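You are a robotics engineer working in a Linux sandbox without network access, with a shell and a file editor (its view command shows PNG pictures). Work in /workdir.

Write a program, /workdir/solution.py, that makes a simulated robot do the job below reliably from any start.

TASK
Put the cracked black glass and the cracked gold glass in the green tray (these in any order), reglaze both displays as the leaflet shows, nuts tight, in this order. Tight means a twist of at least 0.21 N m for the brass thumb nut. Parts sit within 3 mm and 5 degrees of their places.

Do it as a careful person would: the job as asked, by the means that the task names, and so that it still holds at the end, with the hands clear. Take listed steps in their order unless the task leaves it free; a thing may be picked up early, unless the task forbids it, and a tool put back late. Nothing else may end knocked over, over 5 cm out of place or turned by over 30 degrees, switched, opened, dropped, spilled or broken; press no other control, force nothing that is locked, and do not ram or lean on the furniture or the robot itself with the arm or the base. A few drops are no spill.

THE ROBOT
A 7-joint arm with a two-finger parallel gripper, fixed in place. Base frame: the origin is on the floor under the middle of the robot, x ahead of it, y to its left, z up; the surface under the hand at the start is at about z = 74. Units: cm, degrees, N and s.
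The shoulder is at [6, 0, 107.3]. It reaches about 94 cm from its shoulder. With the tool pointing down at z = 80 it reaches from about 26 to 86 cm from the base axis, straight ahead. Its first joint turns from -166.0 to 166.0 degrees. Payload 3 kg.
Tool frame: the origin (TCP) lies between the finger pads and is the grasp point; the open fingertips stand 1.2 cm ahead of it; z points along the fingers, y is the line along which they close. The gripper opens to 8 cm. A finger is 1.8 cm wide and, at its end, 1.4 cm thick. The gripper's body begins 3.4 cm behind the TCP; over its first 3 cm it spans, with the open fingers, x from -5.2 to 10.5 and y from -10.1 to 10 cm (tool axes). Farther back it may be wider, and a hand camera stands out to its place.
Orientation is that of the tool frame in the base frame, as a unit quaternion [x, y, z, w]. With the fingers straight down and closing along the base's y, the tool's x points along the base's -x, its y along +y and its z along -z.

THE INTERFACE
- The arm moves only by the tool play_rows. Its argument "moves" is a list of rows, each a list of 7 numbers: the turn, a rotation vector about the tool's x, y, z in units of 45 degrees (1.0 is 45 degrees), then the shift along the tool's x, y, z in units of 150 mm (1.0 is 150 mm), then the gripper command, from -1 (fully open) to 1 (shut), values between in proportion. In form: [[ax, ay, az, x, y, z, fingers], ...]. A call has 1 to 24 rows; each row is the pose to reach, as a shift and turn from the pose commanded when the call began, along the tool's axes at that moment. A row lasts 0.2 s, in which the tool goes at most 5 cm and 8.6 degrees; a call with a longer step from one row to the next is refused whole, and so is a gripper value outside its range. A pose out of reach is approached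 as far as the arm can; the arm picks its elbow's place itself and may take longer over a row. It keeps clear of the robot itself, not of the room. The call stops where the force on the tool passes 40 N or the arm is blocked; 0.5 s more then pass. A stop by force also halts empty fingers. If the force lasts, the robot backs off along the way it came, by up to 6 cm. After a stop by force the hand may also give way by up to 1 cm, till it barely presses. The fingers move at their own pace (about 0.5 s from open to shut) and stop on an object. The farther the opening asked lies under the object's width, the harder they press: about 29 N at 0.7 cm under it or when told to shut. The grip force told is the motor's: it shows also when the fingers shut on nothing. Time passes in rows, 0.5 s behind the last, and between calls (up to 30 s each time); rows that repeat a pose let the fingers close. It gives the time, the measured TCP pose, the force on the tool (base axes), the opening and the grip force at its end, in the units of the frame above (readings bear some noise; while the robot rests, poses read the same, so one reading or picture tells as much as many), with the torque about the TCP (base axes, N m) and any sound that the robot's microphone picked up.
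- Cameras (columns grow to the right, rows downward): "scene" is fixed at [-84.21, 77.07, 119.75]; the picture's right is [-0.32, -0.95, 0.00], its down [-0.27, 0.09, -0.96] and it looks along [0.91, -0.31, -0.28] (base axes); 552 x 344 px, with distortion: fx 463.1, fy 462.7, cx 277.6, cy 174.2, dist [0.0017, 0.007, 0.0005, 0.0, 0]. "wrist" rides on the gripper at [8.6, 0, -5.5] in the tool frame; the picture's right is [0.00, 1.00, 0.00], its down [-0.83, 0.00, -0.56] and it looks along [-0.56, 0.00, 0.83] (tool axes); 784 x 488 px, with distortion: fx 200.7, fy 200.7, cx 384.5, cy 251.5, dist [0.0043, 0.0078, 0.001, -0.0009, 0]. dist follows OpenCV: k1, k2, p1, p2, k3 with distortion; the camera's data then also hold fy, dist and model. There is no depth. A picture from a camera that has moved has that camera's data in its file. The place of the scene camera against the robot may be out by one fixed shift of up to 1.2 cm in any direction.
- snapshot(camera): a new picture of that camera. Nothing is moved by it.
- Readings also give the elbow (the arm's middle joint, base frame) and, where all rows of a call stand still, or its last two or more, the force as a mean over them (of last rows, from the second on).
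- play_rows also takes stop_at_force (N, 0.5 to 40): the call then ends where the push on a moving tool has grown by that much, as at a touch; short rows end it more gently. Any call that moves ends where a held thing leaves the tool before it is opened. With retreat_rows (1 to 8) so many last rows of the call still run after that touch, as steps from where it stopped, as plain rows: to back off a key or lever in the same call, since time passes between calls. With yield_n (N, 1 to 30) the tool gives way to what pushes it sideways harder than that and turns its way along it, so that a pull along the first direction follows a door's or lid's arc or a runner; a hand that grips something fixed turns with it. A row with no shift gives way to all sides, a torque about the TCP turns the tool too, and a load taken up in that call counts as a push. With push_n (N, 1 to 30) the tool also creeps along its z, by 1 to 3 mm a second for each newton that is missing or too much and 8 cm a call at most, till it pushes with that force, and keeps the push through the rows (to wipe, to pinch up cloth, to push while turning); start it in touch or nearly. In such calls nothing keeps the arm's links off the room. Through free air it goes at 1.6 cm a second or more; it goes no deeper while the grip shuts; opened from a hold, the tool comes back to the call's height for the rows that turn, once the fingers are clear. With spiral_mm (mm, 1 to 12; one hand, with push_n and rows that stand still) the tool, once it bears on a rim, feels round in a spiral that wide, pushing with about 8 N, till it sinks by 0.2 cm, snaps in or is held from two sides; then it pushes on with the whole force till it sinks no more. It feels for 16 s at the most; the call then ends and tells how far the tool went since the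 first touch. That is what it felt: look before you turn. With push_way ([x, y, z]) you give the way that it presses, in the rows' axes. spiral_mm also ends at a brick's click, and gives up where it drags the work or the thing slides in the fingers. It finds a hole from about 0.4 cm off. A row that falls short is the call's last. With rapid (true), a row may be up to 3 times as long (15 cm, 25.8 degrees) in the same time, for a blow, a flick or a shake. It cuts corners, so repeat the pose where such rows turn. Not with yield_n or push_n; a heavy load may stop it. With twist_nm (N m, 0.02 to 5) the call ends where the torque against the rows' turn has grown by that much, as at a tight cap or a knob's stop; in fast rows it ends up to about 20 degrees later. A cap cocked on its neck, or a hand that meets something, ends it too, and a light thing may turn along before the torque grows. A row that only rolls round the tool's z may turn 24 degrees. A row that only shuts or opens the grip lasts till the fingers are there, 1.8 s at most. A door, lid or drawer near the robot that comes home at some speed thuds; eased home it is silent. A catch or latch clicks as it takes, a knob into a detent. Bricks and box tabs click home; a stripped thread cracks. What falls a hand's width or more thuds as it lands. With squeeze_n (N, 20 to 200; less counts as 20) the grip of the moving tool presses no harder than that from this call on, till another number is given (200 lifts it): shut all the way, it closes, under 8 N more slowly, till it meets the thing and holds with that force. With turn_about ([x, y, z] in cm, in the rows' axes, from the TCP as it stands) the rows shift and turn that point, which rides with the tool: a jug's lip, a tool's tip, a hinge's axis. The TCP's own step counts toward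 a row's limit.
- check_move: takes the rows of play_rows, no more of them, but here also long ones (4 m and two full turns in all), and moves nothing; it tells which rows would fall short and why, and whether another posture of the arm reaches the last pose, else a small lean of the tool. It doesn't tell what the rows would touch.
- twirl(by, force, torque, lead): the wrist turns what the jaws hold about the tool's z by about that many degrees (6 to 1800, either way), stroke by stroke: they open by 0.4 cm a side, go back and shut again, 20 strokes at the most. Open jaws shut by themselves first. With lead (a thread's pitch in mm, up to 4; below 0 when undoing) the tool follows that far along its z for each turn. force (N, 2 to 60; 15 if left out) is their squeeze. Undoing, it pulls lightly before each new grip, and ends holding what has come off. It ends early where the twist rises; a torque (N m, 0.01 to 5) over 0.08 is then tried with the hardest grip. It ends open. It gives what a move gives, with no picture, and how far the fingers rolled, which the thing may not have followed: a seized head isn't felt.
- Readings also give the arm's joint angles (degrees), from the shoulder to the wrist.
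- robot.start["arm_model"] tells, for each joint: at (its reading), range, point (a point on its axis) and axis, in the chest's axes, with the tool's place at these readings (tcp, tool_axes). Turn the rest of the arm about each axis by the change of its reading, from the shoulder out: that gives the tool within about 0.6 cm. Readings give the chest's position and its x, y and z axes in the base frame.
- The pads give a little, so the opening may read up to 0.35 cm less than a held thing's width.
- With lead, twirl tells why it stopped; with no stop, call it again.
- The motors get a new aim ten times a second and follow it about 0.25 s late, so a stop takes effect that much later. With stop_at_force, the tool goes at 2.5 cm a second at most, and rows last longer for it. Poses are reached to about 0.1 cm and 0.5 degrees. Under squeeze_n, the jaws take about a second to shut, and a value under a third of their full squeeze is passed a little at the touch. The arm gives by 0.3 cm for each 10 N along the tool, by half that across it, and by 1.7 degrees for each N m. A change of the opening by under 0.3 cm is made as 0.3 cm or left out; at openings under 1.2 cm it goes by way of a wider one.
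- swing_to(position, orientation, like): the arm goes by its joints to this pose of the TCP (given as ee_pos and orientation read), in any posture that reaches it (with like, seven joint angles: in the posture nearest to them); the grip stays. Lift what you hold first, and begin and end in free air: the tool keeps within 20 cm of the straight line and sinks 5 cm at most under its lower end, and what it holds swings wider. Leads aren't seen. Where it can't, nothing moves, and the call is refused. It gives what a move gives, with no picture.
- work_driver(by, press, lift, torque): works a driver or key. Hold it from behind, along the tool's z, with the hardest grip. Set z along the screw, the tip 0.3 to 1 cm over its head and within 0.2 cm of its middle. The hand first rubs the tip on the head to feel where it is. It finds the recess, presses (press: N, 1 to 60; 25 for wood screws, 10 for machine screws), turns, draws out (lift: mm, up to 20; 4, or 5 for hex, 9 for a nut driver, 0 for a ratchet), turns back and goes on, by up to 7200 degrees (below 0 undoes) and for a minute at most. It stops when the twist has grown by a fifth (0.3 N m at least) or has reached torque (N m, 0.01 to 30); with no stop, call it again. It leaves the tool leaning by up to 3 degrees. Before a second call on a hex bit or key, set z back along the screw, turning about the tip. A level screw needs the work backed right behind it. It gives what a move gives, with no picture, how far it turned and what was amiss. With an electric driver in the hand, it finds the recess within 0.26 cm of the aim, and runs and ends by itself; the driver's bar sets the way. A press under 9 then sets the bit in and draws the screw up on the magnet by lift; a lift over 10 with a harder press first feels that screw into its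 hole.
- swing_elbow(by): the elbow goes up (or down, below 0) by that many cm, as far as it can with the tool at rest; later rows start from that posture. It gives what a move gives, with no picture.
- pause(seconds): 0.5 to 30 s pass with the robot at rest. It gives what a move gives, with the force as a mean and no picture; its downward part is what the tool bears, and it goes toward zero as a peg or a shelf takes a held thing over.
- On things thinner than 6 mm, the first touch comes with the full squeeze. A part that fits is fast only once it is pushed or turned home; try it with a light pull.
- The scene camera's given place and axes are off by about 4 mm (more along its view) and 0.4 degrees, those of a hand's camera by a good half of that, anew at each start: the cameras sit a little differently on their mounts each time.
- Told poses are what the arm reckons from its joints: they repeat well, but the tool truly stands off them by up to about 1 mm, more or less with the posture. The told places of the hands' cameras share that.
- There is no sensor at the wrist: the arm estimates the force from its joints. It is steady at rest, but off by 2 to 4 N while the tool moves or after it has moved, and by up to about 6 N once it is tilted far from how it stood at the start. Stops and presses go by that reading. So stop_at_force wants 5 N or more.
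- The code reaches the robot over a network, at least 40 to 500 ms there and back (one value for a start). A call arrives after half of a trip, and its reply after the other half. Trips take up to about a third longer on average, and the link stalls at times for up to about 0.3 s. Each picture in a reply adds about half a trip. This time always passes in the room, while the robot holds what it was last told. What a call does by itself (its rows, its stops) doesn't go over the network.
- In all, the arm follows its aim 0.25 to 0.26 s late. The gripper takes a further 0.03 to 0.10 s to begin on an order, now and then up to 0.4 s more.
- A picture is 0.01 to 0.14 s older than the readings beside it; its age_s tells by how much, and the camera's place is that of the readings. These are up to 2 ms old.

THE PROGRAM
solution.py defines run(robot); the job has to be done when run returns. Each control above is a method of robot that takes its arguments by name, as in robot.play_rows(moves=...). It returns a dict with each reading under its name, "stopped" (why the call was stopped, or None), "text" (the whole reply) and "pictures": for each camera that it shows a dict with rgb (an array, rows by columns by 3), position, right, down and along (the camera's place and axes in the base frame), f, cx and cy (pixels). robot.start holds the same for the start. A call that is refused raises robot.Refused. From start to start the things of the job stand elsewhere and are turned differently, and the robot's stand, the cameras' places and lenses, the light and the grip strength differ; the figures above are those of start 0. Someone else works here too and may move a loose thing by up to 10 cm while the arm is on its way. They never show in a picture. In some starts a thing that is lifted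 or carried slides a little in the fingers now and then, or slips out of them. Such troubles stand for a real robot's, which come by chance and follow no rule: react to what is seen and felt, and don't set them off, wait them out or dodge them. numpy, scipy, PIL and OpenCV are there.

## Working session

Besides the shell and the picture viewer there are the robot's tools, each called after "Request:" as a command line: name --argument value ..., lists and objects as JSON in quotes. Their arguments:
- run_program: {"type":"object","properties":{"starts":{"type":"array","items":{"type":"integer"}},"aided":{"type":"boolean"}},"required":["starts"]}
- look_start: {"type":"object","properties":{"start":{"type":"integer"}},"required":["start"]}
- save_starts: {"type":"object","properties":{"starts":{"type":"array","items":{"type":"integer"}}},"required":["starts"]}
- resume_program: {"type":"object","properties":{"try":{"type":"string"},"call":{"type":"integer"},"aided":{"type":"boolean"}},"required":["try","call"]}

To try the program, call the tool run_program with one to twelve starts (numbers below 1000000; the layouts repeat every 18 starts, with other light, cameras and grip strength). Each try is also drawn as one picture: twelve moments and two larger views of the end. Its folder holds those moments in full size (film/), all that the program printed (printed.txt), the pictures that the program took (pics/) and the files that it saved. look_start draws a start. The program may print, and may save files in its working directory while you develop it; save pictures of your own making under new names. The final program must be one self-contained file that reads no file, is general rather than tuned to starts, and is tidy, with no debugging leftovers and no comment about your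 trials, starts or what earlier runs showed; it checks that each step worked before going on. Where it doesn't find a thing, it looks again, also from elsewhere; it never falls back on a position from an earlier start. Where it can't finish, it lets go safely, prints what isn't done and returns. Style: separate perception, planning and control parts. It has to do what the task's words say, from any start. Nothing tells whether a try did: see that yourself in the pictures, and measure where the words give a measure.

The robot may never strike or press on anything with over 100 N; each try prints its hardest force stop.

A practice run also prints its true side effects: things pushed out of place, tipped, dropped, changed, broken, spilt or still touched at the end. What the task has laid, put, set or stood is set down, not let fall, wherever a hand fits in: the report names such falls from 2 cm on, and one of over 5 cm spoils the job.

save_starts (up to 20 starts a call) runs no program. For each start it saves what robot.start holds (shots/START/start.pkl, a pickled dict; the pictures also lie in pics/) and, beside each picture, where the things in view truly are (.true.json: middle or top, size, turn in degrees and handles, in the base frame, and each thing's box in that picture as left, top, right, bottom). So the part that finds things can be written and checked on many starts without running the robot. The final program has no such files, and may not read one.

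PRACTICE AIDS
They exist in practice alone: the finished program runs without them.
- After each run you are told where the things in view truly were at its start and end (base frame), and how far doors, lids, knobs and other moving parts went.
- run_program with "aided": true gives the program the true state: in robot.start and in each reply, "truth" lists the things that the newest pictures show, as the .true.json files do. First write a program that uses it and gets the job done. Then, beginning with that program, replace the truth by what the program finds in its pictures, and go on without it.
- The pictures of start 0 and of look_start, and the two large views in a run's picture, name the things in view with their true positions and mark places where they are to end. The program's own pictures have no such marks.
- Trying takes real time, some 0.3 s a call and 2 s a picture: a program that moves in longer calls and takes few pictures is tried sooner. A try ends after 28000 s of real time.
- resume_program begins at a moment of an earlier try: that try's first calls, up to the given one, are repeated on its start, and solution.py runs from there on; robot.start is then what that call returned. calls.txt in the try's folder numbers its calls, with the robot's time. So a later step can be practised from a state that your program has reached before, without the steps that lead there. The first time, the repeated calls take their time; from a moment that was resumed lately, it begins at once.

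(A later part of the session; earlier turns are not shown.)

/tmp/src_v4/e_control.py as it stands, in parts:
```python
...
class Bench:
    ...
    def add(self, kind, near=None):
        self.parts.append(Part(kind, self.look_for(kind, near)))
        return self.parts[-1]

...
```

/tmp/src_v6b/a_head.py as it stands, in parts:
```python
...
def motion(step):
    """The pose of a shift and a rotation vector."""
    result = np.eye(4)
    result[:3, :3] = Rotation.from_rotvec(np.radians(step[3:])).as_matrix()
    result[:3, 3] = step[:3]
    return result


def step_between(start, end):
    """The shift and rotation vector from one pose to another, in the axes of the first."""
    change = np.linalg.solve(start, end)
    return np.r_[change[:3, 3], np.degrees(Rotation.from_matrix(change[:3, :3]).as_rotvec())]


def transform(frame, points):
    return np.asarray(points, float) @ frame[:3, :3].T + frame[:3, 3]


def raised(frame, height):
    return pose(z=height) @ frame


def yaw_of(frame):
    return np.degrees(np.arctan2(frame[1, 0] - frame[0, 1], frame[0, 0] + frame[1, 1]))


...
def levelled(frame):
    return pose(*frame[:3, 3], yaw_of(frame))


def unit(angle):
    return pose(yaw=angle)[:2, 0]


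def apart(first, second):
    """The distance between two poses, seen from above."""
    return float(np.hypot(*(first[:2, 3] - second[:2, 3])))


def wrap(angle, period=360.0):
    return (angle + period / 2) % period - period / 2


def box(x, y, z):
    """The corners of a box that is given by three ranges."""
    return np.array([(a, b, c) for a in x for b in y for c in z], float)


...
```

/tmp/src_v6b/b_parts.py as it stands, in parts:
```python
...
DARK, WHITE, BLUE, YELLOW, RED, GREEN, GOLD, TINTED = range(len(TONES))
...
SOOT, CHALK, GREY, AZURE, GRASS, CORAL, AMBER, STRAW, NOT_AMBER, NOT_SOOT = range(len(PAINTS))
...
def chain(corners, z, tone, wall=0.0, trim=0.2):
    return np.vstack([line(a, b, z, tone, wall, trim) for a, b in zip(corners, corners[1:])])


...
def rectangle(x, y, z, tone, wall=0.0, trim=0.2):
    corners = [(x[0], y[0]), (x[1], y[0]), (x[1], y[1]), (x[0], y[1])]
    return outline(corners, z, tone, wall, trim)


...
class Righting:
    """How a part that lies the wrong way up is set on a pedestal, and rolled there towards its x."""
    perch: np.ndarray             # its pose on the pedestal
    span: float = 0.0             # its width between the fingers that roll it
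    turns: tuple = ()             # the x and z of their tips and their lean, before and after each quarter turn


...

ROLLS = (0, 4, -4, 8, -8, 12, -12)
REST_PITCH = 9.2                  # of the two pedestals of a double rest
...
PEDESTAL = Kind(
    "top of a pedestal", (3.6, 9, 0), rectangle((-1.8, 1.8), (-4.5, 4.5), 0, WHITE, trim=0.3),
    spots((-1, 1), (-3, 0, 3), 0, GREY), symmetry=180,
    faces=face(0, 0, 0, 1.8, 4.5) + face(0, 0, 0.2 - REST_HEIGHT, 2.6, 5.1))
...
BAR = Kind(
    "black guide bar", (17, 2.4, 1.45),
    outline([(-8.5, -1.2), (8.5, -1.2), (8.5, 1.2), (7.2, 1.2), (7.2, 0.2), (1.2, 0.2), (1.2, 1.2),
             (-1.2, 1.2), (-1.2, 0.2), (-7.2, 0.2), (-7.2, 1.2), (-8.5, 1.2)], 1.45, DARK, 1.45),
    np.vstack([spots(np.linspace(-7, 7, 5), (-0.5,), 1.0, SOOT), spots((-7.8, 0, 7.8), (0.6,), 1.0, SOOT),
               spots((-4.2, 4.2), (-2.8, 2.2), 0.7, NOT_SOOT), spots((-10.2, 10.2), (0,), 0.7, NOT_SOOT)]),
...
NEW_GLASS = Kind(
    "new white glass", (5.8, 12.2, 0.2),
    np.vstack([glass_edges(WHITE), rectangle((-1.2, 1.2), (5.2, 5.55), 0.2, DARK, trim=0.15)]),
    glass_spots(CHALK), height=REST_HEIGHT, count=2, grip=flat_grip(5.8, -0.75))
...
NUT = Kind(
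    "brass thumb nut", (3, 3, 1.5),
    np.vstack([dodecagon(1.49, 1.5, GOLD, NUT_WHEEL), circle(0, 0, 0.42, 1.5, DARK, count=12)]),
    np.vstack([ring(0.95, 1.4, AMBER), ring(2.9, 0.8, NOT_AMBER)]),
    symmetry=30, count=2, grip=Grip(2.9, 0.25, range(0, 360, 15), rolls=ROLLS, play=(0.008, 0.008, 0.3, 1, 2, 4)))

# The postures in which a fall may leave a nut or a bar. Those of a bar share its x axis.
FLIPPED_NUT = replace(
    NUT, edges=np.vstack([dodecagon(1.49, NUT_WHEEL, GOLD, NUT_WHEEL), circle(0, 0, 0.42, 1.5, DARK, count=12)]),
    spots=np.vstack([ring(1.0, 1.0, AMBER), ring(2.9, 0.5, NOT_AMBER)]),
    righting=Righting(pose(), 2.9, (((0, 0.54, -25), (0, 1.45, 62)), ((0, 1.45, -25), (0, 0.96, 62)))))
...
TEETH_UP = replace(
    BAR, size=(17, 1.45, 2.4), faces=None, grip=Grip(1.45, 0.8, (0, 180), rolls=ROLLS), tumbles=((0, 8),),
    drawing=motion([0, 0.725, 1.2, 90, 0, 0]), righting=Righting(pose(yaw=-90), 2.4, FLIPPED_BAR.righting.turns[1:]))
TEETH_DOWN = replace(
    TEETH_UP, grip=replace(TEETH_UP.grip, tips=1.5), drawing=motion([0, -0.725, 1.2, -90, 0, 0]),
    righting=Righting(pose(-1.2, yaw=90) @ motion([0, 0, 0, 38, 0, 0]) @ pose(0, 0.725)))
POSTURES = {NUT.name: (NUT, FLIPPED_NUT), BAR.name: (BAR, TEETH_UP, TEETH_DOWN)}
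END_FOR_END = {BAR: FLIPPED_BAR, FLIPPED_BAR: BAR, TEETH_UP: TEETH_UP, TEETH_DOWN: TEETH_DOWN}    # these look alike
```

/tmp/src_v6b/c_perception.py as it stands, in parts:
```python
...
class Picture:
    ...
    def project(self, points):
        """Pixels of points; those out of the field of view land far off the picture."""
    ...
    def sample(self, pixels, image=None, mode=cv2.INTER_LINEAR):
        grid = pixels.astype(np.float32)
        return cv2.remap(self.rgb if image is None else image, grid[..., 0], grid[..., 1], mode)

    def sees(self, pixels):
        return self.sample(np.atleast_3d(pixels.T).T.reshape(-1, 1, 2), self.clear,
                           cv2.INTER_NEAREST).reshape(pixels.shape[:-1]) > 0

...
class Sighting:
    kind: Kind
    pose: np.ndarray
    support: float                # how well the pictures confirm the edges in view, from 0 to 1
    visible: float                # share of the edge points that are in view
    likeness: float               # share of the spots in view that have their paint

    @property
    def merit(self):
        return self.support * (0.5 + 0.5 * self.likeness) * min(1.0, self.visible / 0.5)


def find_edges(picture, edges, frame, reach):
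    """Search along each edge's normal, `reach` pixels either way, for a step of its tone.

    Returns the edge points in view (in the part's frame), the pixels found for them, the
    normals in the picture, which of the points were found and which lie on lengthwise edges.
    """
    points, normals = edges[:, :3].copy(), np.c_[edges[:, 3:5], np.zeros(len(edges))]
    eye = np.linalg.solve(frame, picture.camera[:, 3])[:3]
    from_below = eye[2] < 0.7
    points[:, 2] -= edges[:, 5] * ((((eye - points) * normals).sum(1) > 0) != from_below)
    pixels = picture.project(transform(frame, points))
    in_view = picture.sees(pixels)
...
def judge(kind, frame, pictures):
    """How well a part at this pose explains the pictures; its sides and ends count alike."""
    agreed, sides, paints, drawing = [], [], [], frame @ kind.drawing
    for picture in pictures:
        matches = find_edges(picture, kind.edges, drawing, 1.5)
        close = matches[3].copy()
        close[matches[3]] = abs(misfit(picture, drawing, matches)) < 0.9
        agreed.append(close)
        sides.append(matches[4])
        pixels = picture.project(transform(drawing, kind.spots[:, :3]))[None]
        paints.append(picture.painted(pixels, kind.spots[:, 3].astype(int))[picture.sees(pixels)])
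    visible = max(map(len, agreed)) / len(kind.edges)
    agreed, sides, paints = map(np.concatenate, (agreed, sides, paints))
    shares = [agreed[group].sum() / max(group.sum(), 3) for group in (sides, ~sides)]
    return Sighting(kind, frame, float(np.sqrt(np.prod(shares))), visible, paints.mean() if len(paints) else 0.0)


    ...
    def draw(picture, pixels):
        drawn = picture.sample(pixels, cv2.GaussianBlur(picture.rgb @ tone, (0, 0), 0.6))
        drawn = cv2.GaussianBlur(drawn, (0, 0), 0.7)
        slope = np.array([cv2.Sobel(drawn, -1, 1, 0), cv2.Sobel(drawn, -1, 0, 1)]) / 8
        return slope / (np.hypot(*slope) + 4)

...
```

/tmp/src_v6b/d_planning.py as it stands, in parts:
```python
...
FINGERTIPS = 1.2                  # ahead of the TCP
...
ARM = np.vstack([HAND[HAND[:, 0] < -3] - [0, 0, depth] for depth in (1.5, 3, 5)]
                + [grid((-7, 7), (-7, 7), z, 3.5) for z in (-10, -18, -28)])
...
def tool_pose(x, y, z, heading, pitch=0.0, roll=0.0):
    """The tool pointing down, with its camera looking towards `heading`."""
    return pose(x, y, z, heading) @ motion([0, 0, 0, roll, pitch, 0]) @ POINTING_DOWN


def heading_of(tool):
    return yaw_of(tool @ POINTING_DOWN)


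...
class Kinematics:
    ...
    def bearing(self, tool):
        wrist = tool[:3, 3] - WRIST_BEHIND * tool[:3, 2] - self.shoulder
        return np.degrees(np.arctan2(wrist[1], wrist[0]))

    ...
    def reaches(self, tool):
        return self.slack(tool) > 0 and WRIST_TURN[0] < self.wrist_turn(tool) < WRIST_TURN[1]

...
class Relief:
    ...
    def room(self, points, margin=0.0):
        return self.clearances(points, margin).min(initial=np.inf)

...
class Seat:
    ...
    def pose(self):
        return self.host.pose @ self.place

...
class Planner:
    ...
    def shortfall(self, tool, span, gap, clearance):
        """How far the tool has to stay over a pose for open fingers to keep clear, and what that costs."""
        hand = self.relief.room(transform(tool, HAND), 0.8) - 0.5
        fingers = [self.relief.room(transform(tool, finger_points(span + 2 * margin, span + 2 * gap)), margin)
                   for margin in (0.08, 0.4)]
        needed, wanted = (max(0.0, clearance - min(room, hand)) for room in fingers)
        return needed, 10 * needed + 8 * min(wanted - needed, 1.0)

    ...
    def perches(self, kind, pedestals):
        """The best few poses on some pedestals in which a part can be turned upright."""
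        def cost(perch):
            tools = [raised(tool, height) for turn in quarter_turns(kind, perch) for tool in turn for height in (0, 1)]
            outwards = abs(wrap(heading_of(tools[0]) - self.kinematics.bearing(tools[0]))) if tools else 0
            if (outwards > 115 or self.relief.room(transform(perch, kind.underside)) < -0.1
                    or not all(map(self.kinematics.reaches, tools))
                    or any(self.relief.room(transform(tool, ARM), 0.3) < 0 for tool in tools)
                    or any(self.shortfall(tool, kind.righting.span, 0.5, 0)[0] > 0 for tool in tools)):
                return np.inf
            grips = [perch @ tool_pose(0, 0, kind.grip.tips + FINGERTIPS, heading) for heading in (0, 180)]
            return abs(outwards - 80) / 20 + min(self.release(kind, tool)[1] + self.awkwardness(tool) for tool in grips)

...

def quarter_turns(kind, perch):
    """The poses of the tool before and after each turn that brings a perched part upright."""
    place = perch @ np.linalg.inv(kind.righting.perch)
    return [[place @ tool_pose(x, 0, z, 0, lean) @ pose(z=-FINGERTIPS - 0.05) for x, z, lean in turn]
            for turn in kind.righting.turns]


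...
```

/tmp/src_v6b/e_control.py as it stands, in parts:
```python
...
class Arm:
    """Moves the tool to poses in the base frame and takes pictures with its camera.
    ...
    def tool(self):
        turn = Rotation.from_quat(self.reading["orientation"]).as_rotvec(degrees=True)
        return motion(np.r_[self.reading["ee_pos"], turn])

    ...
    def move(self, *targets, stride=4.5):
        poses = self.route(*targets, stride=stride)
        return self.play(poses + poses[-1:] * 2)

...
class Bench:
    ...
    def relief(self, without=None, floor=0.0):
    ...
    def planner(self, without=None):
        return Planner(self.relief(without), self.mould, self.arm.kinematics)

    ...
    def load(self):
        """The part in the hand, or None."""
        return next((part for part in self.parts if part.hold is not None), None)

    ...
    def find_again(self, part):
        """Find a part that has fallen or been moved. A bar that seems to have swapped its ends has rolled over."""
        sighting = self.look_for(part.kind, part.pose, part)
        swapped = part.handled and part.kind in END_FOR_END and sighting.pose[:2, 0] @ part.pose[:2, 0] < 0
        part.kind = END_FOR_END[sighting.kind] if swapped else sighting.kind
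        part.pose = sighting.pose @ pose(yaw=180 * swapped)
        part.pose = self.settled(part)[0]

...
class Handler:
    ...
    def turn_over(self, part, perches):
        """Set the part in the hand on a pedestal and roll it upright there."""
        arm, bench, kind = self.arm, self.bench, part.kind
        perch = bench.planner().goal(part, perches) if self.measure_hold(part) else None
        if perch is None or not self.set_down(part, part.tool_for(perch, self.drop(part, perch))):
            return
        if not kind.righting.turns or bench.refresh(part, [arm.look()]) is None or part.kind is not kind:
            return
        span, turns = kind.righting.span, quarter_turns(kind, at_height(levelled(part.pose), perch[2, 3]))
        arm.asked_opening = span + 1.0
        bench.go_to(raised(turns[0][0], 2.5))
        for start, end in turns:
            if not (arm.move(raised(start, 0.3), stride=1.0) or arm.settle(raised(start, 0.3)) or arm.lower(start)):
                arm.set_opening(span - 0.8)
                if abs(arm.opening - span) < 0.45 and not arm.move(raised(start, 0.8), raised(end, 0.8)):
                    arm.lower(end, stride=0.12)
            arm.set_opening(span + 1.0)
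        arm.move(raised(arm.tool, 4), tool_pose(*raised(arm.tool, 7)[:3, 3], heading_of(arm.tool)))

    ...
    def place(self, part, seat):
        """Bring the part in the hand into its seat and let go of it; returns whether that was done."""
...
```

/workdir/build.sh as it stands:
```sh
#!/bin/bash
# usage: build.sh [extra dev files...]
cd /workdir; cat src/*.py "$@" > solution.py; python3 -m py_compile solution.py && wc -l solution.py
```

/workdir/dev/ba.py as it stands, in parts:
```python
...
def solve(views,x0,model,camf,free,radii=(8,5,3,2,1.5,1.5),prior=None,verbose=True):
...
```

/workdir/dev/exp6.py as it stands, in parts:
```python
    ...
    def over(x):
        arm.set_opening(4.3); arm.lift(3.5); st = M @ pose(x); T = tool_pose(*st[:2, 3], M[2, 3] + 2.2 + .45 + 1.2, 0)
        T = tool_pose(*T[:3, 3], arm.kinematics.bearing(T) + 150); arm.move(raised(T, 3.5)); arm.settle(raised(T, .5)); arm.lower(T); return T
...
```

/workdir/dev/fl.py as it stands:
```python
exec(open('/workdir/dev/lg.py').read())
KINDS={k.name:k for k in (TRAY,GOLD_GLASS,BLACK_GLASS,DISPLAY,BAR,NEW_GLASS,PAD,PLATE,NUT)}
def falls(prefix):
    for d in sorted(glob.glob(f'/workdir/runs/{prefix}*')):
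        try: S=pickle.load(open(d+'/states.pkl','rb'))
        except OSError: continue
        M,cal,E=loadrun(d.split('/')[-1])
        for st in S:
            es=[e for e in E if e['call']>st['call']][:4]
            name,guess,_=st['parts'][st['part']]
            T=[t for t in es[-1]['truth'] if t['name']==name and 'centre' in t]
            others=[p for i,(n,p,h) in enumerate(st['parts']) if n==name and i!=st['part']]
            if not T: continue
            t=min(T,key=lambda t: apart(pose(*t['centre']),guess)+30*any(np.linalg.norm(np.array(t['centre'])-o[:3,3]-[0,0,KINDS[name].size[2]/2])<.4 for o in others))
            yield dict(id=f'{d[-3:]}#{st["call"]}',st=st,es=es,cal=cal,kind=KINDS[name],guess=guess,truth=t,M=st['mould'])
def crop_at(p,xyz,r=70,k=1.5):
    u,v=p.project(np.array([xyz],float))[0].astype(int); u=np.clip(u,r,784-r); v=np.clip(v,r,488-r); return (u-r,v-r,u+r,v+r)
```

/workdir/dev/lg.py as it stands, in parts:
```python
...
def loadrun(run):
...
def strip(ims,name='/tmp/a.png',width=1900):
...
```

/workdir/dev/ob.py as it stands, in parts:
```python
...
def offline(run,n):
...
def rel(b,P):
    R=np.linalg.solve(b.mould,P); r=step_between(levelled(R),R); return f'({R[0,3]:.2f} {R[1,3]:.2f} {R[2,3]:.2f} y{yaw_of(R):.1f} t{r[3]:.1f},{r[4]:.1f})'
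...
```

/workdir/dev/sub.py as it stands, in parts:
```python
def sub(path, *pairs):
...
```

View /tmp/a.png

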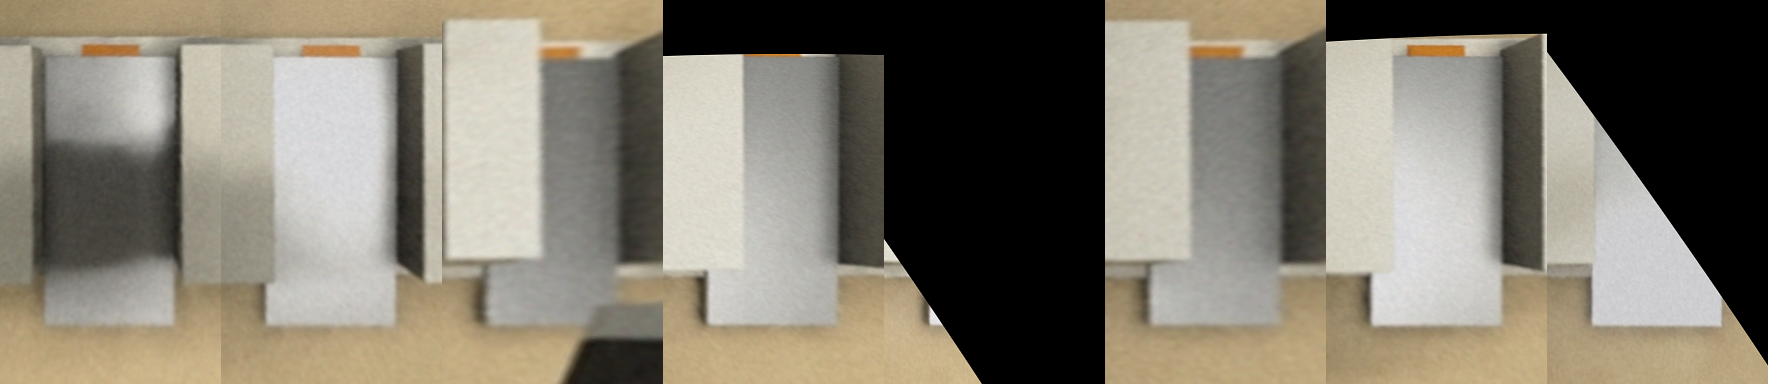

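```bash
cd /workdir && cat > /tmp/e.py <<'EOF'
exec(open('/workdir/dev/sub.py').read())
sub('src/b_parts.py',
("""    turns: tuple = ()             # the x and z of their tips and their lean, before and after each quarter turn
""","""    turns: tuple = ()             # the x and z of their tips and their lean, station by station, for each grip
"""),
("""ROLLS = (0, 4,""",'''def cartwheel(kind):
    """Held at one end, a flat part is stood on the other, where it swivels in the fingers till it is over."""
    width, length, _ = kind.size
    lever, hold = length - 1.5, length / 2 - 1.5
    standing = [(*lever * unit(angle), lean) for angle, lean in ((115, -65), (130, -45), (140, 0), (140, 40))]
    pads = [(hold, 0, 50), (hold, lever + 1, 50), (standing[0][0], lever + 1, -65), *standing,
            (-hold, 0.8 * lever, 0), (-hold, 0, 0)]
    tips = [(*((x, z + 0.1) - 0.85 * unit(90 - lean)), lean) for x, z, lean in pads]
    return Righting(pose(yaw=90), width, (tips,))


ROLLS = (0, 4,'''),
("""# The postures in which a fall may leave a nut or a bar. Those of a bar share its x axis.
""","""# The postures in which a fall may leave a part. Those of a bar share its x axis.
FLIPPED_DISPLAY = replace(
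    DISPLAY, righting=cartwheel(DISPLAY),
    edges=np.vstack([chain([(1.2, -5.6), (2.7, -5.6), (2.7, 5.6), (-2.7, 5.6), (-2.7, -5.6), (-1.2, -5.6)],
                           0.2, BLUE, 0.2), rectangle((-1.2, 1.2), (-6.05, -5.6), 0.2, YELLOW, trim=0.15)]),
    spots=np.vstack([spots((-0.8, -0.3, 0.3, 0.8), (-5.83,), 0.2, AMBER), spots((-2, 2), (-5, 4), 0.2, GREY)]))
FLIPPED_GLASS = replace(NEW_GLASS, righting=cartwheel(NEW_GLASS))
KEY_MARKS = box((-1.55, 0, 1.55), (-5.27,), (0.2,))       # all that tells the front of a new glass from its back
"""),
("""POSTURES = {NUT.name: (NUT, FLIPPED_NUT), BAR.name: (BAR, TEETH_UP, TEETH_DOWN)}
""","""POSTURES = {NUT.name: (NUT, FLIPPED_NUT), BAR.name: (BAR, TEETH_UP, TEETH_DOWN),
            DISPLAY.name: (DISPLAY, FLIPPED_DISPLAY)}
"""))
sub('src/c_perception.py',
("""    likeness: float               # share of the spots in view that have their paint
""","""    likeness: float               # share of the spots in view that have their paint
    pictures: list
"""),
("""        return self.support * (0.5 + 0.5 * self.likeness) * min(1.0, self.visible / 0.5)
""",'''        return self.support * (0.5 + 0.5 * self.likeness) * min(1.0, self.visible / 0.5)

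    def lacks(self, marks):
        """Whether the places of some dark dashes on the part are in view, and blank."""
        across = box((-0.15, 0, 0.15), np.linspace(-0.4, 0.4, 17), (0,))
        contrasts = []
        for picture in self.pictures:
            pixels = picture.project(transform(self.pose, marks[:, None] + across))
            if picture.sees(pixels).all():
                light = picture.sample(pixels, mode=cv2.INTER_CUBIC).reshape(len(marks), 3, 17, 3).mean((1, 3))
                beside = np.minimum(light[:, :4].max(1), light[:, -4:].max(1))
                contrasts.append(np.median(1 - light[:, 5:12].min(1) / (beside + 1e-6)))
        return max(contrasts, default=1.0) < 0.05
'''),
("""    return Sighting(kind, frame, float(np.sqrt(np.prod(shares))), visible, paints.mean() if len(paints) else 0.0)
""","""    likeness = paints.mean() if len(paints) else 0.0
    return Sighting(kind, frame, float(np.sqrt(np.prod(shares))), visible, likeness, pictures)
"""))
sub('src/d_planning.py',
("""            tools = [raised(tool, height) for turn in quarter_turns(kind, perch) for tool in turn for height in (0, 1)]
""","""            tools = [raised(tool, height) for turn in turns_at(kind, perch) for tool in turn for height in (0, 1)]
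"""),
("""            grips = [perch @ tool_pose(0, 0, kind.grip.tips + FINGERTIPS, heading) for heading in (0, 180)]
""","""            grips = [perch @ tool_pose(0, 0, kind.grip.tips + FINGERTIPS, kind.grip.headings[0] + turn)
                     for turn in (0, 180)]
"""),
('''def quarter_turns(kind, perch):
    """The poses of the tool before and after each turn that brings a perched part upright."""
''','''def turns_at(kind, perch):
    """The poses of the tool in each of the turns that bring a perched part upright."""
'''))
sub('src/e_control.py',
("""        part.pose = sighting.pose @ pose(yaw=180 * swapped)
""","""        if part.kind.name == NEW_GLASS.name:
            part.kind = FLIPPED_GLASS if part.handled and sighting.lacks(KEY_MARKS) else NEW_GLASS
        part.pose = sighting.pose @ pose(yaw=180 * swapped)
"""),
("quarter_turns(kind, at_height","turns_at(kind, at_height"),
("""        for start, end in turns:
""","""        for start, *way, end in turns:
"""),
("""                if abs(arm.opening - span) < 0.45 and not arm.move(raised(start, 0.8), raised(end, 0.8)):
""","""                gripped = abs(arm.opening - span) < 0.45
                if gripped and not arm.move(raised(start, 0.8), *way, raised(end, 0.8), stride=1.0):
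"""))
EOF
python3 /tmp/e.py && cat > /tmp/t.py <<'EOF'
exec(open('/workdir/dev/ob.py').read())
print(np.array(FLIPPED_GLASS.righting.turns[0]))
runs=[f'047_start{n}' for n in range(400,412)]+[f'048_start{n}' for n in range(500,512)]
seen=set()
for run in runs:
    lay=int(run.split('start')[1])%18
    if lay in seen: continue
    seen.add(lay); out=[]
    for n,K in ((2,FLIPPED_DISPLAY),(3,FLIPPED_DISPLAY),(6,FLIPPED_GLASS),(7,FLIPPED_GLASS)):
        b,part,seat=offline(run,n); t=time.time()
        P=b.planner(part).perches(K,b.pedestals)
        out.append(' '.join(f'{wrap(heading_of(turns_at(K,p)[0][0])-b.arm.kinematics.bearing(turns_at(K,p)[0][0])):.0f}/{wrap(yaw_of(p)-yaw_of(min(b.pedestals,key=lambda t:apart(t,p))),180):.0f}' for p in P))
    print(lay,out,f'{time.time()-t:.1f}s',flush=True)
EOF
python3 /tmp/t.py
```

```text
[[  3.95  -0.45  50.  ]
 [  3.95  11.25  50.  ]
 [ -3.75  11.44 -65.  ]
 [ -3.75   9.44 -65.  ]
 [ -6.28   7.7  -45.  ]
 [ -8.2    6.13   0.  ]
 [ -8.74   6.33  40.  ]
 [ -4.6    7.81   0.  ]
 [ -4.6   -0.75   0.  ]]
4 ['', '', '', '-54/75 -42/90'] 0.1s
5 ['', '', '', '-22/-45'] 0.1s
6 ['', '115/-0 -34/0', '114/-0 -34/0', '114/-0 -34/0 39/45'] 0.2s
7 ['', '-25/0', '-25/0', '-25/0'] 0.1s
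8 ['', '', '', '-49/-90 -38/-75'] 0.1s
9 ['', '', '89/-30 75/-45', '89/-30 75/-45 -30/-75'] 0.1s
10 ['-28/0', '-28/0 113/-0', '-50/-30 -28/0 112/-0', '-50/-30 -28/0 22/0'] 0.1s
11 ['', '', '', '-51/-90 -39/-75'] 0.1s
12 ['', '', '20/0 95/90', '43/30 20/0 80/75'] 0.2s
13 ['', '', '89/90', '89/90 51/45 -38/-90'] 0.1s
14 ['', '', '', '57/30 99/75 -40/75'] 0.2s
15 ['', '', '97/-30', '97/-30'] 0.1s
16 ['', '-36/0', '-35/0', '27/0 -35/0'] 0.1s
17 ['', '-26/0', '', ''] 0.1s
0 ['109/-0', '109/-0 105/-0 -37/0', '108/-0 104/-0 -36/0', '108/-0 104/-0 -36/0'] 0.2s
1 ['', '', '', '-42/-75 -20/-45'] 0.1s
2 ['', '', '', '-43/-90 -33/-75'] 0.1s
3 ['-24/0', '-24/0 112/-0', '-24/0 80/-30 112/-0', '-24/0 80/-30 112/-0'] 0.2s
```

```bash
cd /workdir && cat > /tmp/t2.py <<'EOF'
exec(open('/workdir/dev/ob.py').read())
from collections import Counter
for run,n,K in (('047_start400',2,FLIPPED_DISPLAY),('047_start401',6,FLIPPED_GLASS),('047_start404',3,FLIPPED_DISPLAY)):
    b,part,seat=offline(run,n); s=b.planner(part); print(run)
    for top in b.pedestals:
        row=[]
        for yaw in range(0,360,15):
            perch=top@pose(yaw=yaw)@K.righting.perch
            if s.relief.room(transform(perch,K.underside))<-0.1: row.append('occ'); continue
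            T=turns_at(K,perch)[0]; o=abs(wrap(heading_of(T[0])-s.kinematics.bearing(T[0])))
            r='O'*int(o>115)
            for tag,f in (('r',lambda t:not s.kinematics.reaches(t)),('a',lambda t:s.relief.room(transform(t,ARM),.3)<0),('s',lambda t:s.shortfall(t,K.righting.span,.5,0)[0]>0)):
                bad=''.join(str(i) for i,t in enumerate(T) if f(t))
                if bad: r+=tag+bad
            row.append(r or 'OK')
        print(rel(b,top)[:14],' '.join(row) if set(row)!={'occ'} else 'occupied')
EOF
python3 /tmp/t2.py
```

```text
047_start400
(18.12 -8.07 0 occupied
(27.05 -5.96 0 occupied
(-42.01 -10.73 occupied
(-39.28 4.65 0 occupied
(-20.22 -7.27  a0s03 a0s03 a0s0238 a0s0238 a0s08 Or23s08 Or234s0 Or01234s08 Or01234s08 Or01234s08 Or012345678s08 r012345678s0 r2345678a0s0 r234a0s0 a0s08 a0s08 a0s08 r0a0s08 r01s0 r0123s08 r01234a0s08 r0123a0s08 r01a0s08 a0s03
(-29.49 -10.36 occupied
047_start401
(29.09 -8.87 0 occupied
(20.21 -6.42 0 r23a0s03 occ occ occ r23s0 r234s0 r234 r23s0 s08 occ occ occ a0s0 occ occ occ Or023s08 Or0123s0 Or0123 Or01236s0 Or012345678s0 occ occ occ
(-40.10 -8.61  occupied
(-41.77 5.69 0 occupied
(-18.86 -12.95 r2345678s0 r234578s0 r234a0s08 a0s0 s0 s0 a0s0 r234a0s0 r234a0s0 r234a0s0 a0s08 s0 s0 s0 a0s08 s0 s04 s0 Or0 Or01s0 Or01 Or01 Or015678s08 r012345678s0
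(-28.02 -11.96 r2345678s0 r234578s0 r234a0s08 r23s0 a0s0 a0s0 s0 r23a0s0 r234s0 r234a0s0 r23a0s08 a0s0 a0s0 a0s0 a0s08 s0 s0 s0 O Or023s0 Or0123s0 Or0123s0 Or01236a0s08 Or012345678s0
047_start404
(27.83 -7.40 0 occupied
(18.64 -6.70 0 occupied
(-41.13 -11.42 occupied
(-38.69 13.97  occupied
(-19.21 -9.31  r234578a0s0 r234a0s0 r234a0s08 a0s08 a0s08 a0s08 r234s0 r234a0s08 r234a0s08 r234s08 a0s08 a0s0 s03 a0s03 a0s0238 s0238 s08 Os08 Or01 Or01s08 Or01s08 Or016s08 Or012345678s08 r2345678s0
(-28.37 -10.21 r2345678s0 r234578a0s0 r234a0s08 s08 a0s08 a0s08 a0s0 r234a0s08 r234s08 r234s08 a0s08 a0s0 a0s0 a0s0 a0s08 s08 s08 s08 O Or0123s08 Or0123s08 Or0123s08 Or0135678a0s08 Or012345678a0s0
```

```bash
cd /workdir && cat > /tmp/t.py <<'EOF'
exec(open('/workdir/dev/ob.py').read())
def cw(kind,l0,psi,m):
    width, length, _ = kind.size
    lever, hold = length - m, length / 2 - m; l1=l0-90-psi
    standing = [(*lever * unit(angle), lean) for angle, lean in ((90+psi, l1), (125, l1+20), (140, 0), (140, 40))]
    pads = [(hold, 0, l0), (hold, lever + 1, l0), (standing[0][0], lever + 1, l1), *standing, (-hold, 0.8 * lever, 0), (-hold, 0, 0)]
    tips = [(*((x, z + 0.1) - 0.85 * unit(90 - lean)), lean) for x, z, lean in pads]
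    return replace(kind,righting=Righting(pose(yaw=90), width, (tips,)))
runs=[f'047_start{n}' for n in range(400,412)]+[f'048_start{n}' for n in range(500,512)]
seen=set(); S=[]
for run in runs:
    lay=int(run.split('start')[1])%18
    if lay in seen: continue
    seen.add(lay)
    for n,K in ((2,DISPLAY),(3,DISPLAY),(6,NEW_GLASS),(7,NEW_GLASS)):
        b,part,seat=offline(run,n); S.append((lay,n,K,b.planner(part),b.pedestals))
for l0 in (24,28,32,36,40):
  for psi in (15,20):
    R=np.array([len(pl.perches(cw(K,l0,psi,1.2),ped)) for lay,n,K,pl,ped in S]).reshape(-1,4)
    print(l0,psi,(R>0).sum(0),flush=True)
EOF
python3 /tmp/t.py
```

```text
24 15 [ 9 17 18 18]
24 20 [ 8 17 18 18]
28 15 [17 17 18 18]
28 20 [ 8 17 18 18]
32 15 [ 8 18 18 18]
32 20 [ 7 17 18 18]
36 15 [ 7 12 18 18]
36 20 [ 7 11 18 18]
40 15 [ 7  9 17 18]
40 20 [ 7  9 17 18]
```

```bash
cd /workdir && cat > /tmp/e.py <<'EOF'
exec(open('/workdir/dev/sub.py').read())
sub('src/b_parts.py',
(("    lever, hold = length - 1.5","    tips = ["),"""    lever, hold = length - 1.2, length / 2 - 1.2
    standing = [(*lever * unit(angle), lean) for angle, lean in ((105, -77), (125, -57), (140, 0), (140, 40))]
    pads = [(hold, 0, 28), (hold, lever + 1, 28), (standing[0][0], lever + 1, standing[0][2]), *standing,
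            (-hold, 0.8 * lever, 0), (-hold, 0, 0)]
"""))
EOF
python3 /tmp/e.py; cat /tmp/lim.py; grep -n "found" runs/057_start503/trace.txt | head -3; YAW=0 OLD=1 python3 dev/mk2.py 048_start503 6 1 /tmp/lim.py
```

```text
_fa9 = Bench.find_again; _C9 = dict(n=0)
def find_again(s, part):
    _C9['n'] += 1
    if _C9['n'] > 6: raise Unfinished('too many')
    return _fa9(s, part)
Bench.find_again = find_again
3:   found (13.66 -8.02 -0.83 y-2.5 t0.6,20.8) m0.79 NEW_GLASS TRUTH (13.69 -7.93 -0.72 y178.0) tilt 161
15:   found (13.32 -15.22 -1.89 y-0.6 t0.1,-3.2) m0.81 NEW_GLASS TRUTH (13.27 -15.15 -1.72 y179.0) tilt 177
24:   found (11.09 -15.99 -2.04 y-0.4 t0.3,0.1) m0.82 NEW_GLASS TRUTH (11.08 -15.93 -1.92 y-180.0 ) tilt 180
1962 solution.py
['tray', 'glass', 'glass', 'pad', 'pad', 'glass', 'display', 'bar', 'bar', 'nut', 'nut', 'plate', 'glass', 'display'] 6 2
```

Request:
resume_program --try "048_start503" --call 265 --aided true

```text
start 503: the program ran to its end; ended at 779 s after 157 calls; force stops 2, the hardest at 43 N; side effects: none; picture: runs/059_start503/film.png
truly, at the start (base frame, cm): cracked black glass middle [14.9, 58.5, 76.8], turned -42.0 degrees; scrap top [31.6, 67.1, 74.4], turned -45.0 degrees; cracked gold glass middle [21.7, 52.3, 76.8], turned -42.0 degrees; bare display middle [13.8, 57.3, 76.6], turned -42.0 degrees; new white glass middle [48.6, 24.2, 76.6], turned -45.0 degrees; orange press pad middle [6.1, 64.1, 76.7], turned -53.0 degrees; black guide bar middle [57.3, 54.0, 74.7], turned -68.0 degrees; bare display middle [20.6, 51.2, 76.6], turned -42.0 degrees; new white glass middle [55.2, 17.7, 76.6], turned -45.0 degrees; orange press pad middle [24.9, 81.3, 76.7], turned -32.0 degrees; black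 guide bar middle [35.1, 32.1, 74.7], turned 136.0 degrees; clear press plate middle [68.6, 33.0, 75.7], turned 90.0 degrees; brass thumb nut middle [42.8, 15.5, 74.7], turned 99.0 degrees; brass thumb nut middle [62.3, 10.6, 74.7], turned 27.0 degrees; new glass rest middle [51.9, 20.9, 75.2], turned -45.0 degrees; bonding mould middle [42.7, 44.3, 76.8], turned -45.0 degrees
truly, at the end (base frame, cm): cracked black glass middle [30.6, 68.2, 74.7], turned -45.0 degrees; scrap top [31.6, 67.1, 74.4], turned -45.0 degrees; cracked gold glass middle [32.8, 66.1, 74.5], turned -45.0 degrees; bare display middle [39.8, 47.3, 76.7], turned -45.0 degrees; new white glass middle [45.7, 41.4, 76.9], turned -45.0 degrees; orange press pad middle [6.1, 64.1, 76.7], turned -53.0 degrees; black guide bar middle [47.3, 48.8, 76.7], turned -45.0 degrees; bare display middle [45.8, 41.3, 76.7], turned -45.0 degrees; new white glass middle [55.1, 17.7, 76.6], turned -45.0 degrees; orange press pad middle [24.9, 81.3, 76.7], turned -32.0 degrees; black guide bar middle [38.2, 39.7, 76.7], turned 135.0 degrees; clear press plate middle [68.6, 33.0, 75.7], turned 90.0 degrees; brass thumb nut middle [42.8, 15.5, 74.7], turned 99.0 degrees; brass thumb nut middle [62.3, 10.6, 74.7], turned 27.0 degrees; bonding mould middle [42.7, 44.3, 76.8], turned -45.0 degrees; new glass rest middle [51.8, 21.0, 75.2], turned -45.0 degrees
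Stopped: enough. Not done: lay the new glasses; lay the press pads; set the press plate over the studs; put the nuts on the studs; tighten the nuts.
```

```bash
cd /workdir && cut -c1-175 runs/059_start503/trace.txt | grep -v "refresh\|locate\|same"
```

```text
start
  LOOK_FOR new white glass #1
   found (13.63 -8.03 -0.84 y-2.5 t0.6,21.2) m0.77 NEW_GLASS TRUTH (13.69 -7.93 -0.72 y178.0) tilt 161
   taken as FLIPPED_GLASS (13.63 -8.03 -0.69 y-2.5 t0.6,21.2)
  drag plan True cpu 7
  SHOVE #15 (13.70 -8.04 0.70 y165.0 t-0.0,-0.0) by [-0.48 -8.99]
  #20 STOP lower<_lower<shove: in row 17: the force on the tool changed by as much as was ask F=[-0.3, -2.0, 4.5] w=2.16
  pedestals (18.41 -10.02 0.50 y-0.1 t0.0,-0.0)
  put_back holding=False
  LOOK_FOR new white glass #26
   found (13.36 -15.16 -1.88 y-0.6 t0.1,-3.1) m0.78 FLIPPED_GLASS TRUTH (13.34 -15.08 -1.72 y179.0) tilt 177
   taken as FLIPPED_GLASS (13.36 -15.16 -1.88 y-0.6 t0.1,-3.1)
  drag plan True cpu 14
  SHOVE #36 (13.35 -15.16 -0.48 y165.0 t-0.0,-0.0) by [-2.85 -2.8 ]
  #42 STOP lower<_lower<shove: in row 19: the force on the tool changed by as much as was ask F=[1.3, -0.8, 3.2] w=2.16
  pedestals (18.41 -10.02 0.50 y-0.1 t0.0,-0.0)
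  put_back holding=False
  LOOK_FOR new white glass #44
   found (10.91 -17.52 -2.03 y-0.4 t0.1,0.3) m0.82 FLIPPED_GLASS TRUTH (10.87 -17.41 -1.92 y-180.0 ) tilt 180
   taken as FLIPPED_GLASS (10.91 -17.52 -2.00 y-0.4 t0.0,0.0)
  grasp h90 [-0.   0.  -0.2] lean 0 open 7.2
  #62 STOP lower<_lower<pick: in row 11: the force on the tool passed its limit at 40 N (the F=[-1.9, -1.1, 1.5] w=7.25
  TURN_OVER #65 FLIPPED_GLASS (18.41 -10.02 0.50 y-165.1 t0.0,-0.0)
  #66 measure_hold (10.88 -17.53 -1.06 y-0.4 t0.1,0.1) m0.95 moved 0.02/0.3 err[-0.08 -0.09] hold[-0.05 -0.02  1.21]
  #77 STOP settle<turn_over<make_ready: in row 2: the force on the tool passed its limit at 43 N (the  F=[0.4, -1.1, 5.9] w=6.79
  put_back holding=False
  LOOK_FOR new white glass #79
   found (-20.47 -7.38 0.48 y-27.0 t0.0,-0.0) m0.98 FLIPPED_GLASS TRUTH (-20.53 -7.38 0.58 y153.0 ) tilt 180
   taken as FLIPPED_GLASS (-20.47 -7.38 0.50 y-27.0 t0.0,-0.0)
  grasp h-90 [ 0.    0.   -0.75] lean 0 open 7.2
  TURN_OVER #101 FLIPPED_GLASS (18.41 -10.02 0.50 y-165.1 t0.0,-0.0)
  #102 measure_hold (-20.41 -7.43 1.42 y-26.9 t0.2,-0.4) m0.79 moved 0.04/0.4 err[ 0.05 -0.02] hold[-0.03 -0.02  0.48]
  #105 STOP lower<_lower<set_down: in row 19: the force on the tool changed by as much as was ask F=[-0.4, -0.4, 2.3] w=5.67
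  #119 STOP turn_over<make_ready<transfer: in row 13: the held thing left the tool; the commanded pose is F=[-0.6, -1.8, 2.3] w=5.02
  put_back holding=False
  LOOK_FOR new white glass #121
   found (12.27 -18.15 -2.02 y16.8 t0.1,0.3) m0.86 FLIPPED_GLASS TRUTH (12.21 -18.05 -1.92 y17.0) tilt 0
   taken as NEW_GLASS (12.27 -18.15 -2.00 y16.8 t0.0,0.0)
new white glass at (12.27 -18.15 -2.00 y16.8 t0.0,0.0) t=736.8 #131
  grasp h90 [-0.  -2.  -0.2] lean 0 open 7.2
  #143 measure_hold (4.20 0.10 3.47 y-0.8 t-0.2,0.5) m0.98 moved 0.08/0.9 err[-0.03 -0.11] hold[-2.02 -0.05  1.2 ]
  #146 measure_hold (4.18 -0.04 1.73 y0.0 t-0.2,0.1) m0.98 moved 0.00/0.0 err[-0.04 -0.09] hold[-2.02 -0.05  1.2 ]
  #151 measure_hold (4.15 0.04 0.86 y0.0 t0.2,-0.2) m0.85 moved 0.01/0.2 err[-0.01 -0.12] hold[-2.02 -0.04  1.18]
  #154 check        (4.15 0.21 0.79 y-0.0 t-0.4,-0.3) m0.87 moved 0.17/0.7 err[0.12 0.  ]
  put_back holding=False
real 235s cpu 30s pictures 47
```

```bash
cd /workdir && cat > /tmp/mv.py <<'EOF'
exec(open('/workdir/dev/ob.py').read())
run=sys.argv[1]; M,cal,E=loadrun(run); d=glob.glob(f'/workdir/runs/{run}*')[0]
class B: mould=M
def tl(T):
    R=np.linalg.solve(M,T); h=heading_of(R); r=step_between(tool_pose(*R[:3,3],h),R)
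    return f'({R[0,3]:.2f} {R[1,3]:.2f} {R[2,3]:.2f} h{h:.0f} l{r[4]:.0f} r{r[3]:.0f})'
for m in pickle.load(open(d+'/moves.pkl','rb')):
    if int(sys.argv[2])<=m[1]<=int(sys.argv[3]): print(m[0],m[1],tl(m[2]),'->',tl(m[3]),'=',tl(m[4]),(m[5] or '')[:40])
EOF
python3 /tmp/mv.py 059 66 80; python3 /tmp/mv.py 059 102 122; ls runs/059_start503/film; sed -n '338,346p;378,388p' runs/059_start503/calls.txt
```

```text
travel 67 (10.86 -17.59 0.14 h90 l-0 r0) -> (-20.68 -7.42 4.21 h63 l-0 r0) = (-20.65 -7.46 4.18 h63 l-0 r0) 
lower 68 (-20.65 -7.46 4.18 h63 l-0 r0) -> (-20.68 -7.42 1.71 h63 l-0 r0) = (-20.67 -7.39 1.71 h63 l-0 r0) 
let_go 70 (-20.67 -7.39 1.71 h63 l-0 r0) -> (-20.68 -7.38 5.71 h63 l-0 r0) = (-20.65 -7.41 5.69 h63 l-0 r0) 
travel 73 (-20.65 -7.41 5.69 h63 l-0 r0) -> (-22.93 -11.89 5.61 h-117 l28 r0) = (-22.94 -11.87 5.61 h-117 l28 r0) 
travel 74 (-22.94 -11.87 5.61 h-117 l28 r0) -> (-22.93 -11.89 3.45 h-117 l28 r0) = (-22.96 -11.89 3.46 h-117 l28 r-0) 
turn_over 75 (-22.96 -11.89 3.46 h-117 l28 r-0) -> (-22.93 -11.89 1.25 h-117 l28 r0) = (-23.03 -11.88 1.86 h-117 l28 r-1) 
settle 76 (-23.03 -11.88 1.86 h-117 l28 r-1) -> (-22.93 -11.89 1.25 h-117 l28 r0) = (-23.03 -11.89 1.86 h-117 l28 r-1) 
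settle 77 (-23.03 -11.89 1.86 h-117 l28 r-1) -> (-22.93 -11.89 1.25 h-117 l28 r0) = (-23.00 -11.87 1.88 h-117 l28 r-1) stopped in row 2: the force on the tool 
turn_over 79 (-23.01 -11.88 1.89 h-117 l28 r-1) -> (-23.01 -11.88 8.89 h-117 l0 r-0) = (-22.98 -11.83 8.89 h-116 l0 r0) 
travel 104 (-20.38 -7.41 1.90 h-117 l-0 r0) -> (18.39 -10.06 3.48 h105 l-0 r1) = (18.38 -10.05 3.46 h105 l-0 r0) 
lower 105 (18.38 -10.05 3.46 h105 l-0 r0) -> (18.39 -10.06 0.98 h105 l-0 r1) = (18.38 -10.09 1.02 h105 l-0 r1) stopped in row 19: the force on the tool
let_go 107 (18.37 -10.10 1.02 h105 l-0 r1) -> (18.35 -10.12 5.02 h105 l-0 r1) = (18.34 -10.13 4.99 h105 l-1 r1) 
travel 109 (18.34 -10.13 4.99 h105 l-1 r1) -> (17.09 -5.22 4.48 h105 l28 r-0) = (17.09 -5.20 4.52 h105 l28 r0) 
travel 110 (17.09 -5.20 4.52 h105 l28 r0) -> (17.09 -5.22 3.45 h105 l28 r-0) = (17.06 -5.23 3.41 h105 l28 r-0) 
turn_over 111 (17.06 -5.23 3.41 h105 l28 r-0) -> (17.09 -5.22 1.25 h105 l28 r-0) = (17.09 -5.20 1.24 h105 l28 r-0) 
settle 112 (17.09 -5.20 1.24 h105 l28 r-0) -> (17.09 -5.22 1.25 h105 l28 r-0) = (17.08 -5.19 1.22 h105 l28 r-0) 
settle 113 (17.08 -5.19 1.22 h105 l28 r-0) -> (17.09 -5.22 1.25 h105 l28 r-0) = (17.10 -5.20 1.23 h105 l28 r-0) 
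settle 114 (17.10 -5.20 1.23 h105 l28 r-0) -> (17.09 -5.22 1.25 h105 l28 r-0) = (17.08 -5.20 1.22 h105 l28 r-0) 
lower 115 (17.08 -5.20 1.22 h105 l28 r-0) -> (17.09 -5.22 0.95 h105 l28 r-0) = (17.12 -5.20 0.92 h105 l28 r-0) 
turn_over 119 (17.13 -5.20 0.93 h105 l28 r-0) -> (19.65 -14.87 1.80 h105 l-0 r-0) = (20.50 -18.13 7.74 h104 l34 r0) stopped in row 13: the held thing left t
turn_over 121 (20.50 -18.10 7.76 h104 l33 r0) -> (20.50 -18.10 14.76 h104 l0 r-0) = (20.55 -18.10 14.76 h104 l0 r0) 
travel 122 (20.55 -18.10 14.76 h104 l0 r0) -> (14.39 -9.14 13.00 h90 l-0 r0) = (14.33 -9.14 12.97 h90 l0 r-0) 
00_446s.png
01_474s.png
02_501s.png
03_531s.png
04_560s.png
05_593s.png
06_625s.png
07_659s.png
08_695s.png
09_733s.png
10_774s.png
11_779s.png
338 607.4 s play_rows
339 609.5 s play_rows
340 611.0 s play_rows
341 613.3 s play_rows
342 615.0 s play_rows
343 616.0 s play_rows
344 617.2 s play_rows
345 620.0 s play_rows
346 625.4 s play_rows
378 691.9 s play_rows
379 693.6 s play_rows
380 695.3 s play_rows
381 696.6 s play_rows
382 698.6 s play_rows
383 704.1 s play_rows
384 709.6 s play_rows
385 712.9 s play_rows
386 714.3 s play_rows
387 717.2 s play_rows
388 719.7 s play_rows
```

View /workdir/runs/059_start503/film.png

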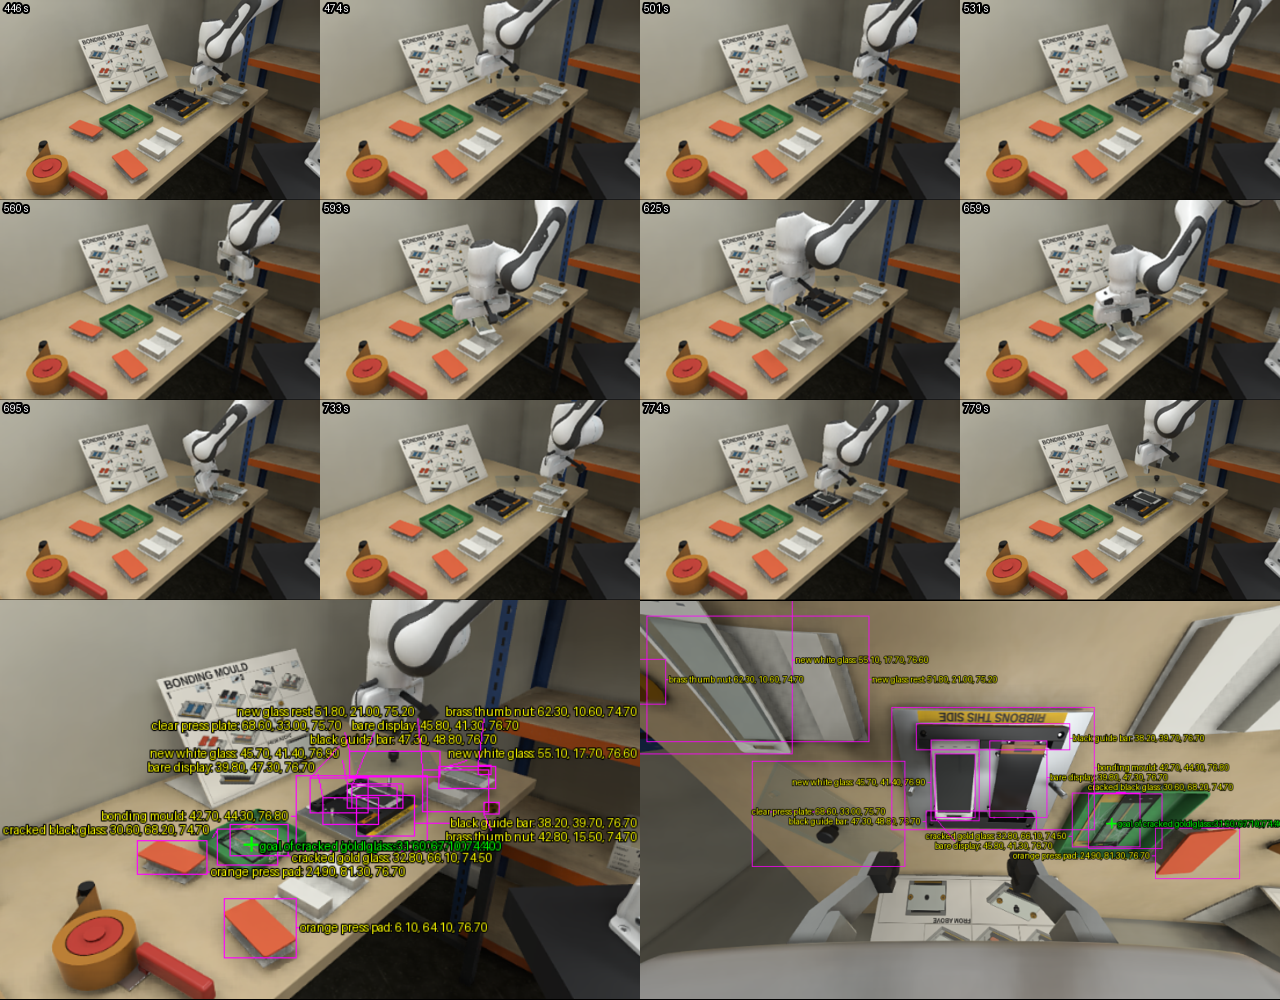

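```bash
cd /workdir && cat > /tmp/cw.py <<'EOF'

def run(robot):
    st = robot.start; st.setdefault('arm_model', dict(point=[[5.97, 0, 0]])); st.setdefault('chest position', [0.03, 0, 107.3])
    st['pictures'] = robot.snapshot(camera='wrist')['pictures']
    arm = Arm(robot); arm.asked_opening = 5.0; K = FLIPPED_GLASS
    T = turns_at(K, K.righting.perch)[0]; place = arm.tool @ np.linalg.inv(T[0]); place = levelled(place)
    def tell(tag):
        r = robot.snapshot(camera='wrist'); robot.snapshot(camera='scene')
        L = [t for t in r.get('truth') or [] if t['name'] == K.name and 'centre' in t]
        t = min(L, key=lambda t: np.linalg.norm(np.array(t['centre']) - arm.tool[:3, 3])) if L else None
        f = np.array(arm.reading['wrist_force']) @ place[:3, :3]
        print(tag, np.linalg.solve(place, arm.tool)[:3, 3].round(2), 'w', arm.opening, arm.reading['gripper_force'], 'F', f.round(1), arm.reading['ft_torque'], np.round(arm.reading['joint angles']),
              t and (transform(np.linalg.inv(place), t['centre']).round(2), transform(np.linalg.inv(arm.tool), t['centre']).round(2), t['tilt']))
    tell(0)
    for i, t in enumerate(T[1:-1], 1):
        if i in (4, 5, 6):
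            a = arm.tool; stp = step_between(a, place @ t)
            s = arm.move(a @ motion(stp / 2), stride=1.0); tell((i - .5, s))
        s = arm.move(place @ t, stride=1.0); tell((i, s))
        if s: break
EOF
./build.sh /tmp/cw.py; cat > /tmp/t3.py <<'EOF'
exec(open('/workdir/dev/ob.py').read())
b,part,seat=offline('048_start503',6)
print([rel(b,t) for t in b.pedestals])
M,cal,E=loadrun('059')
ims=[]
for e in E:
    if e['call'] in (71,81,83):
        p=pic(e,cal); ims.append(draw(p,[(transform(t,PEDESTAL.edges[:,:3]),(255,0,0)) for t in b.pedestals],(180,40,600,400),k=1))
        print([t for t in e['truth'] if t['name']=='display rest'])
strip(ims)
EOF
python3 /tmp/t3.py
```

```text
1849 solution.py
['(27.55 -9.99 0.50 y-0.0 t0.0,-0.0)', '(18.34 -9.97 0.50 y0.0 t0.0,0.0)', '(-38.77 13.76 0.50 y13.1 t0.0,0.0)', '(-40.00 -11.77 0.50 y171.9 t0.0,-0.0)', '(-20.64 -7.38 0.50 y-177.1 t0.0,-0.0)', '(-29.69 -11.08 0.50 y2.7 t0.0,0.0)']
[{'name': 'display rest', 'centre': [17.2, 54.3, 75.2], 'size': [14.0, 10.0, 2.5], 'yaw': -42.0, 'tilt': 0, 'foot_top_z': [74.0, 76.5]}]
```

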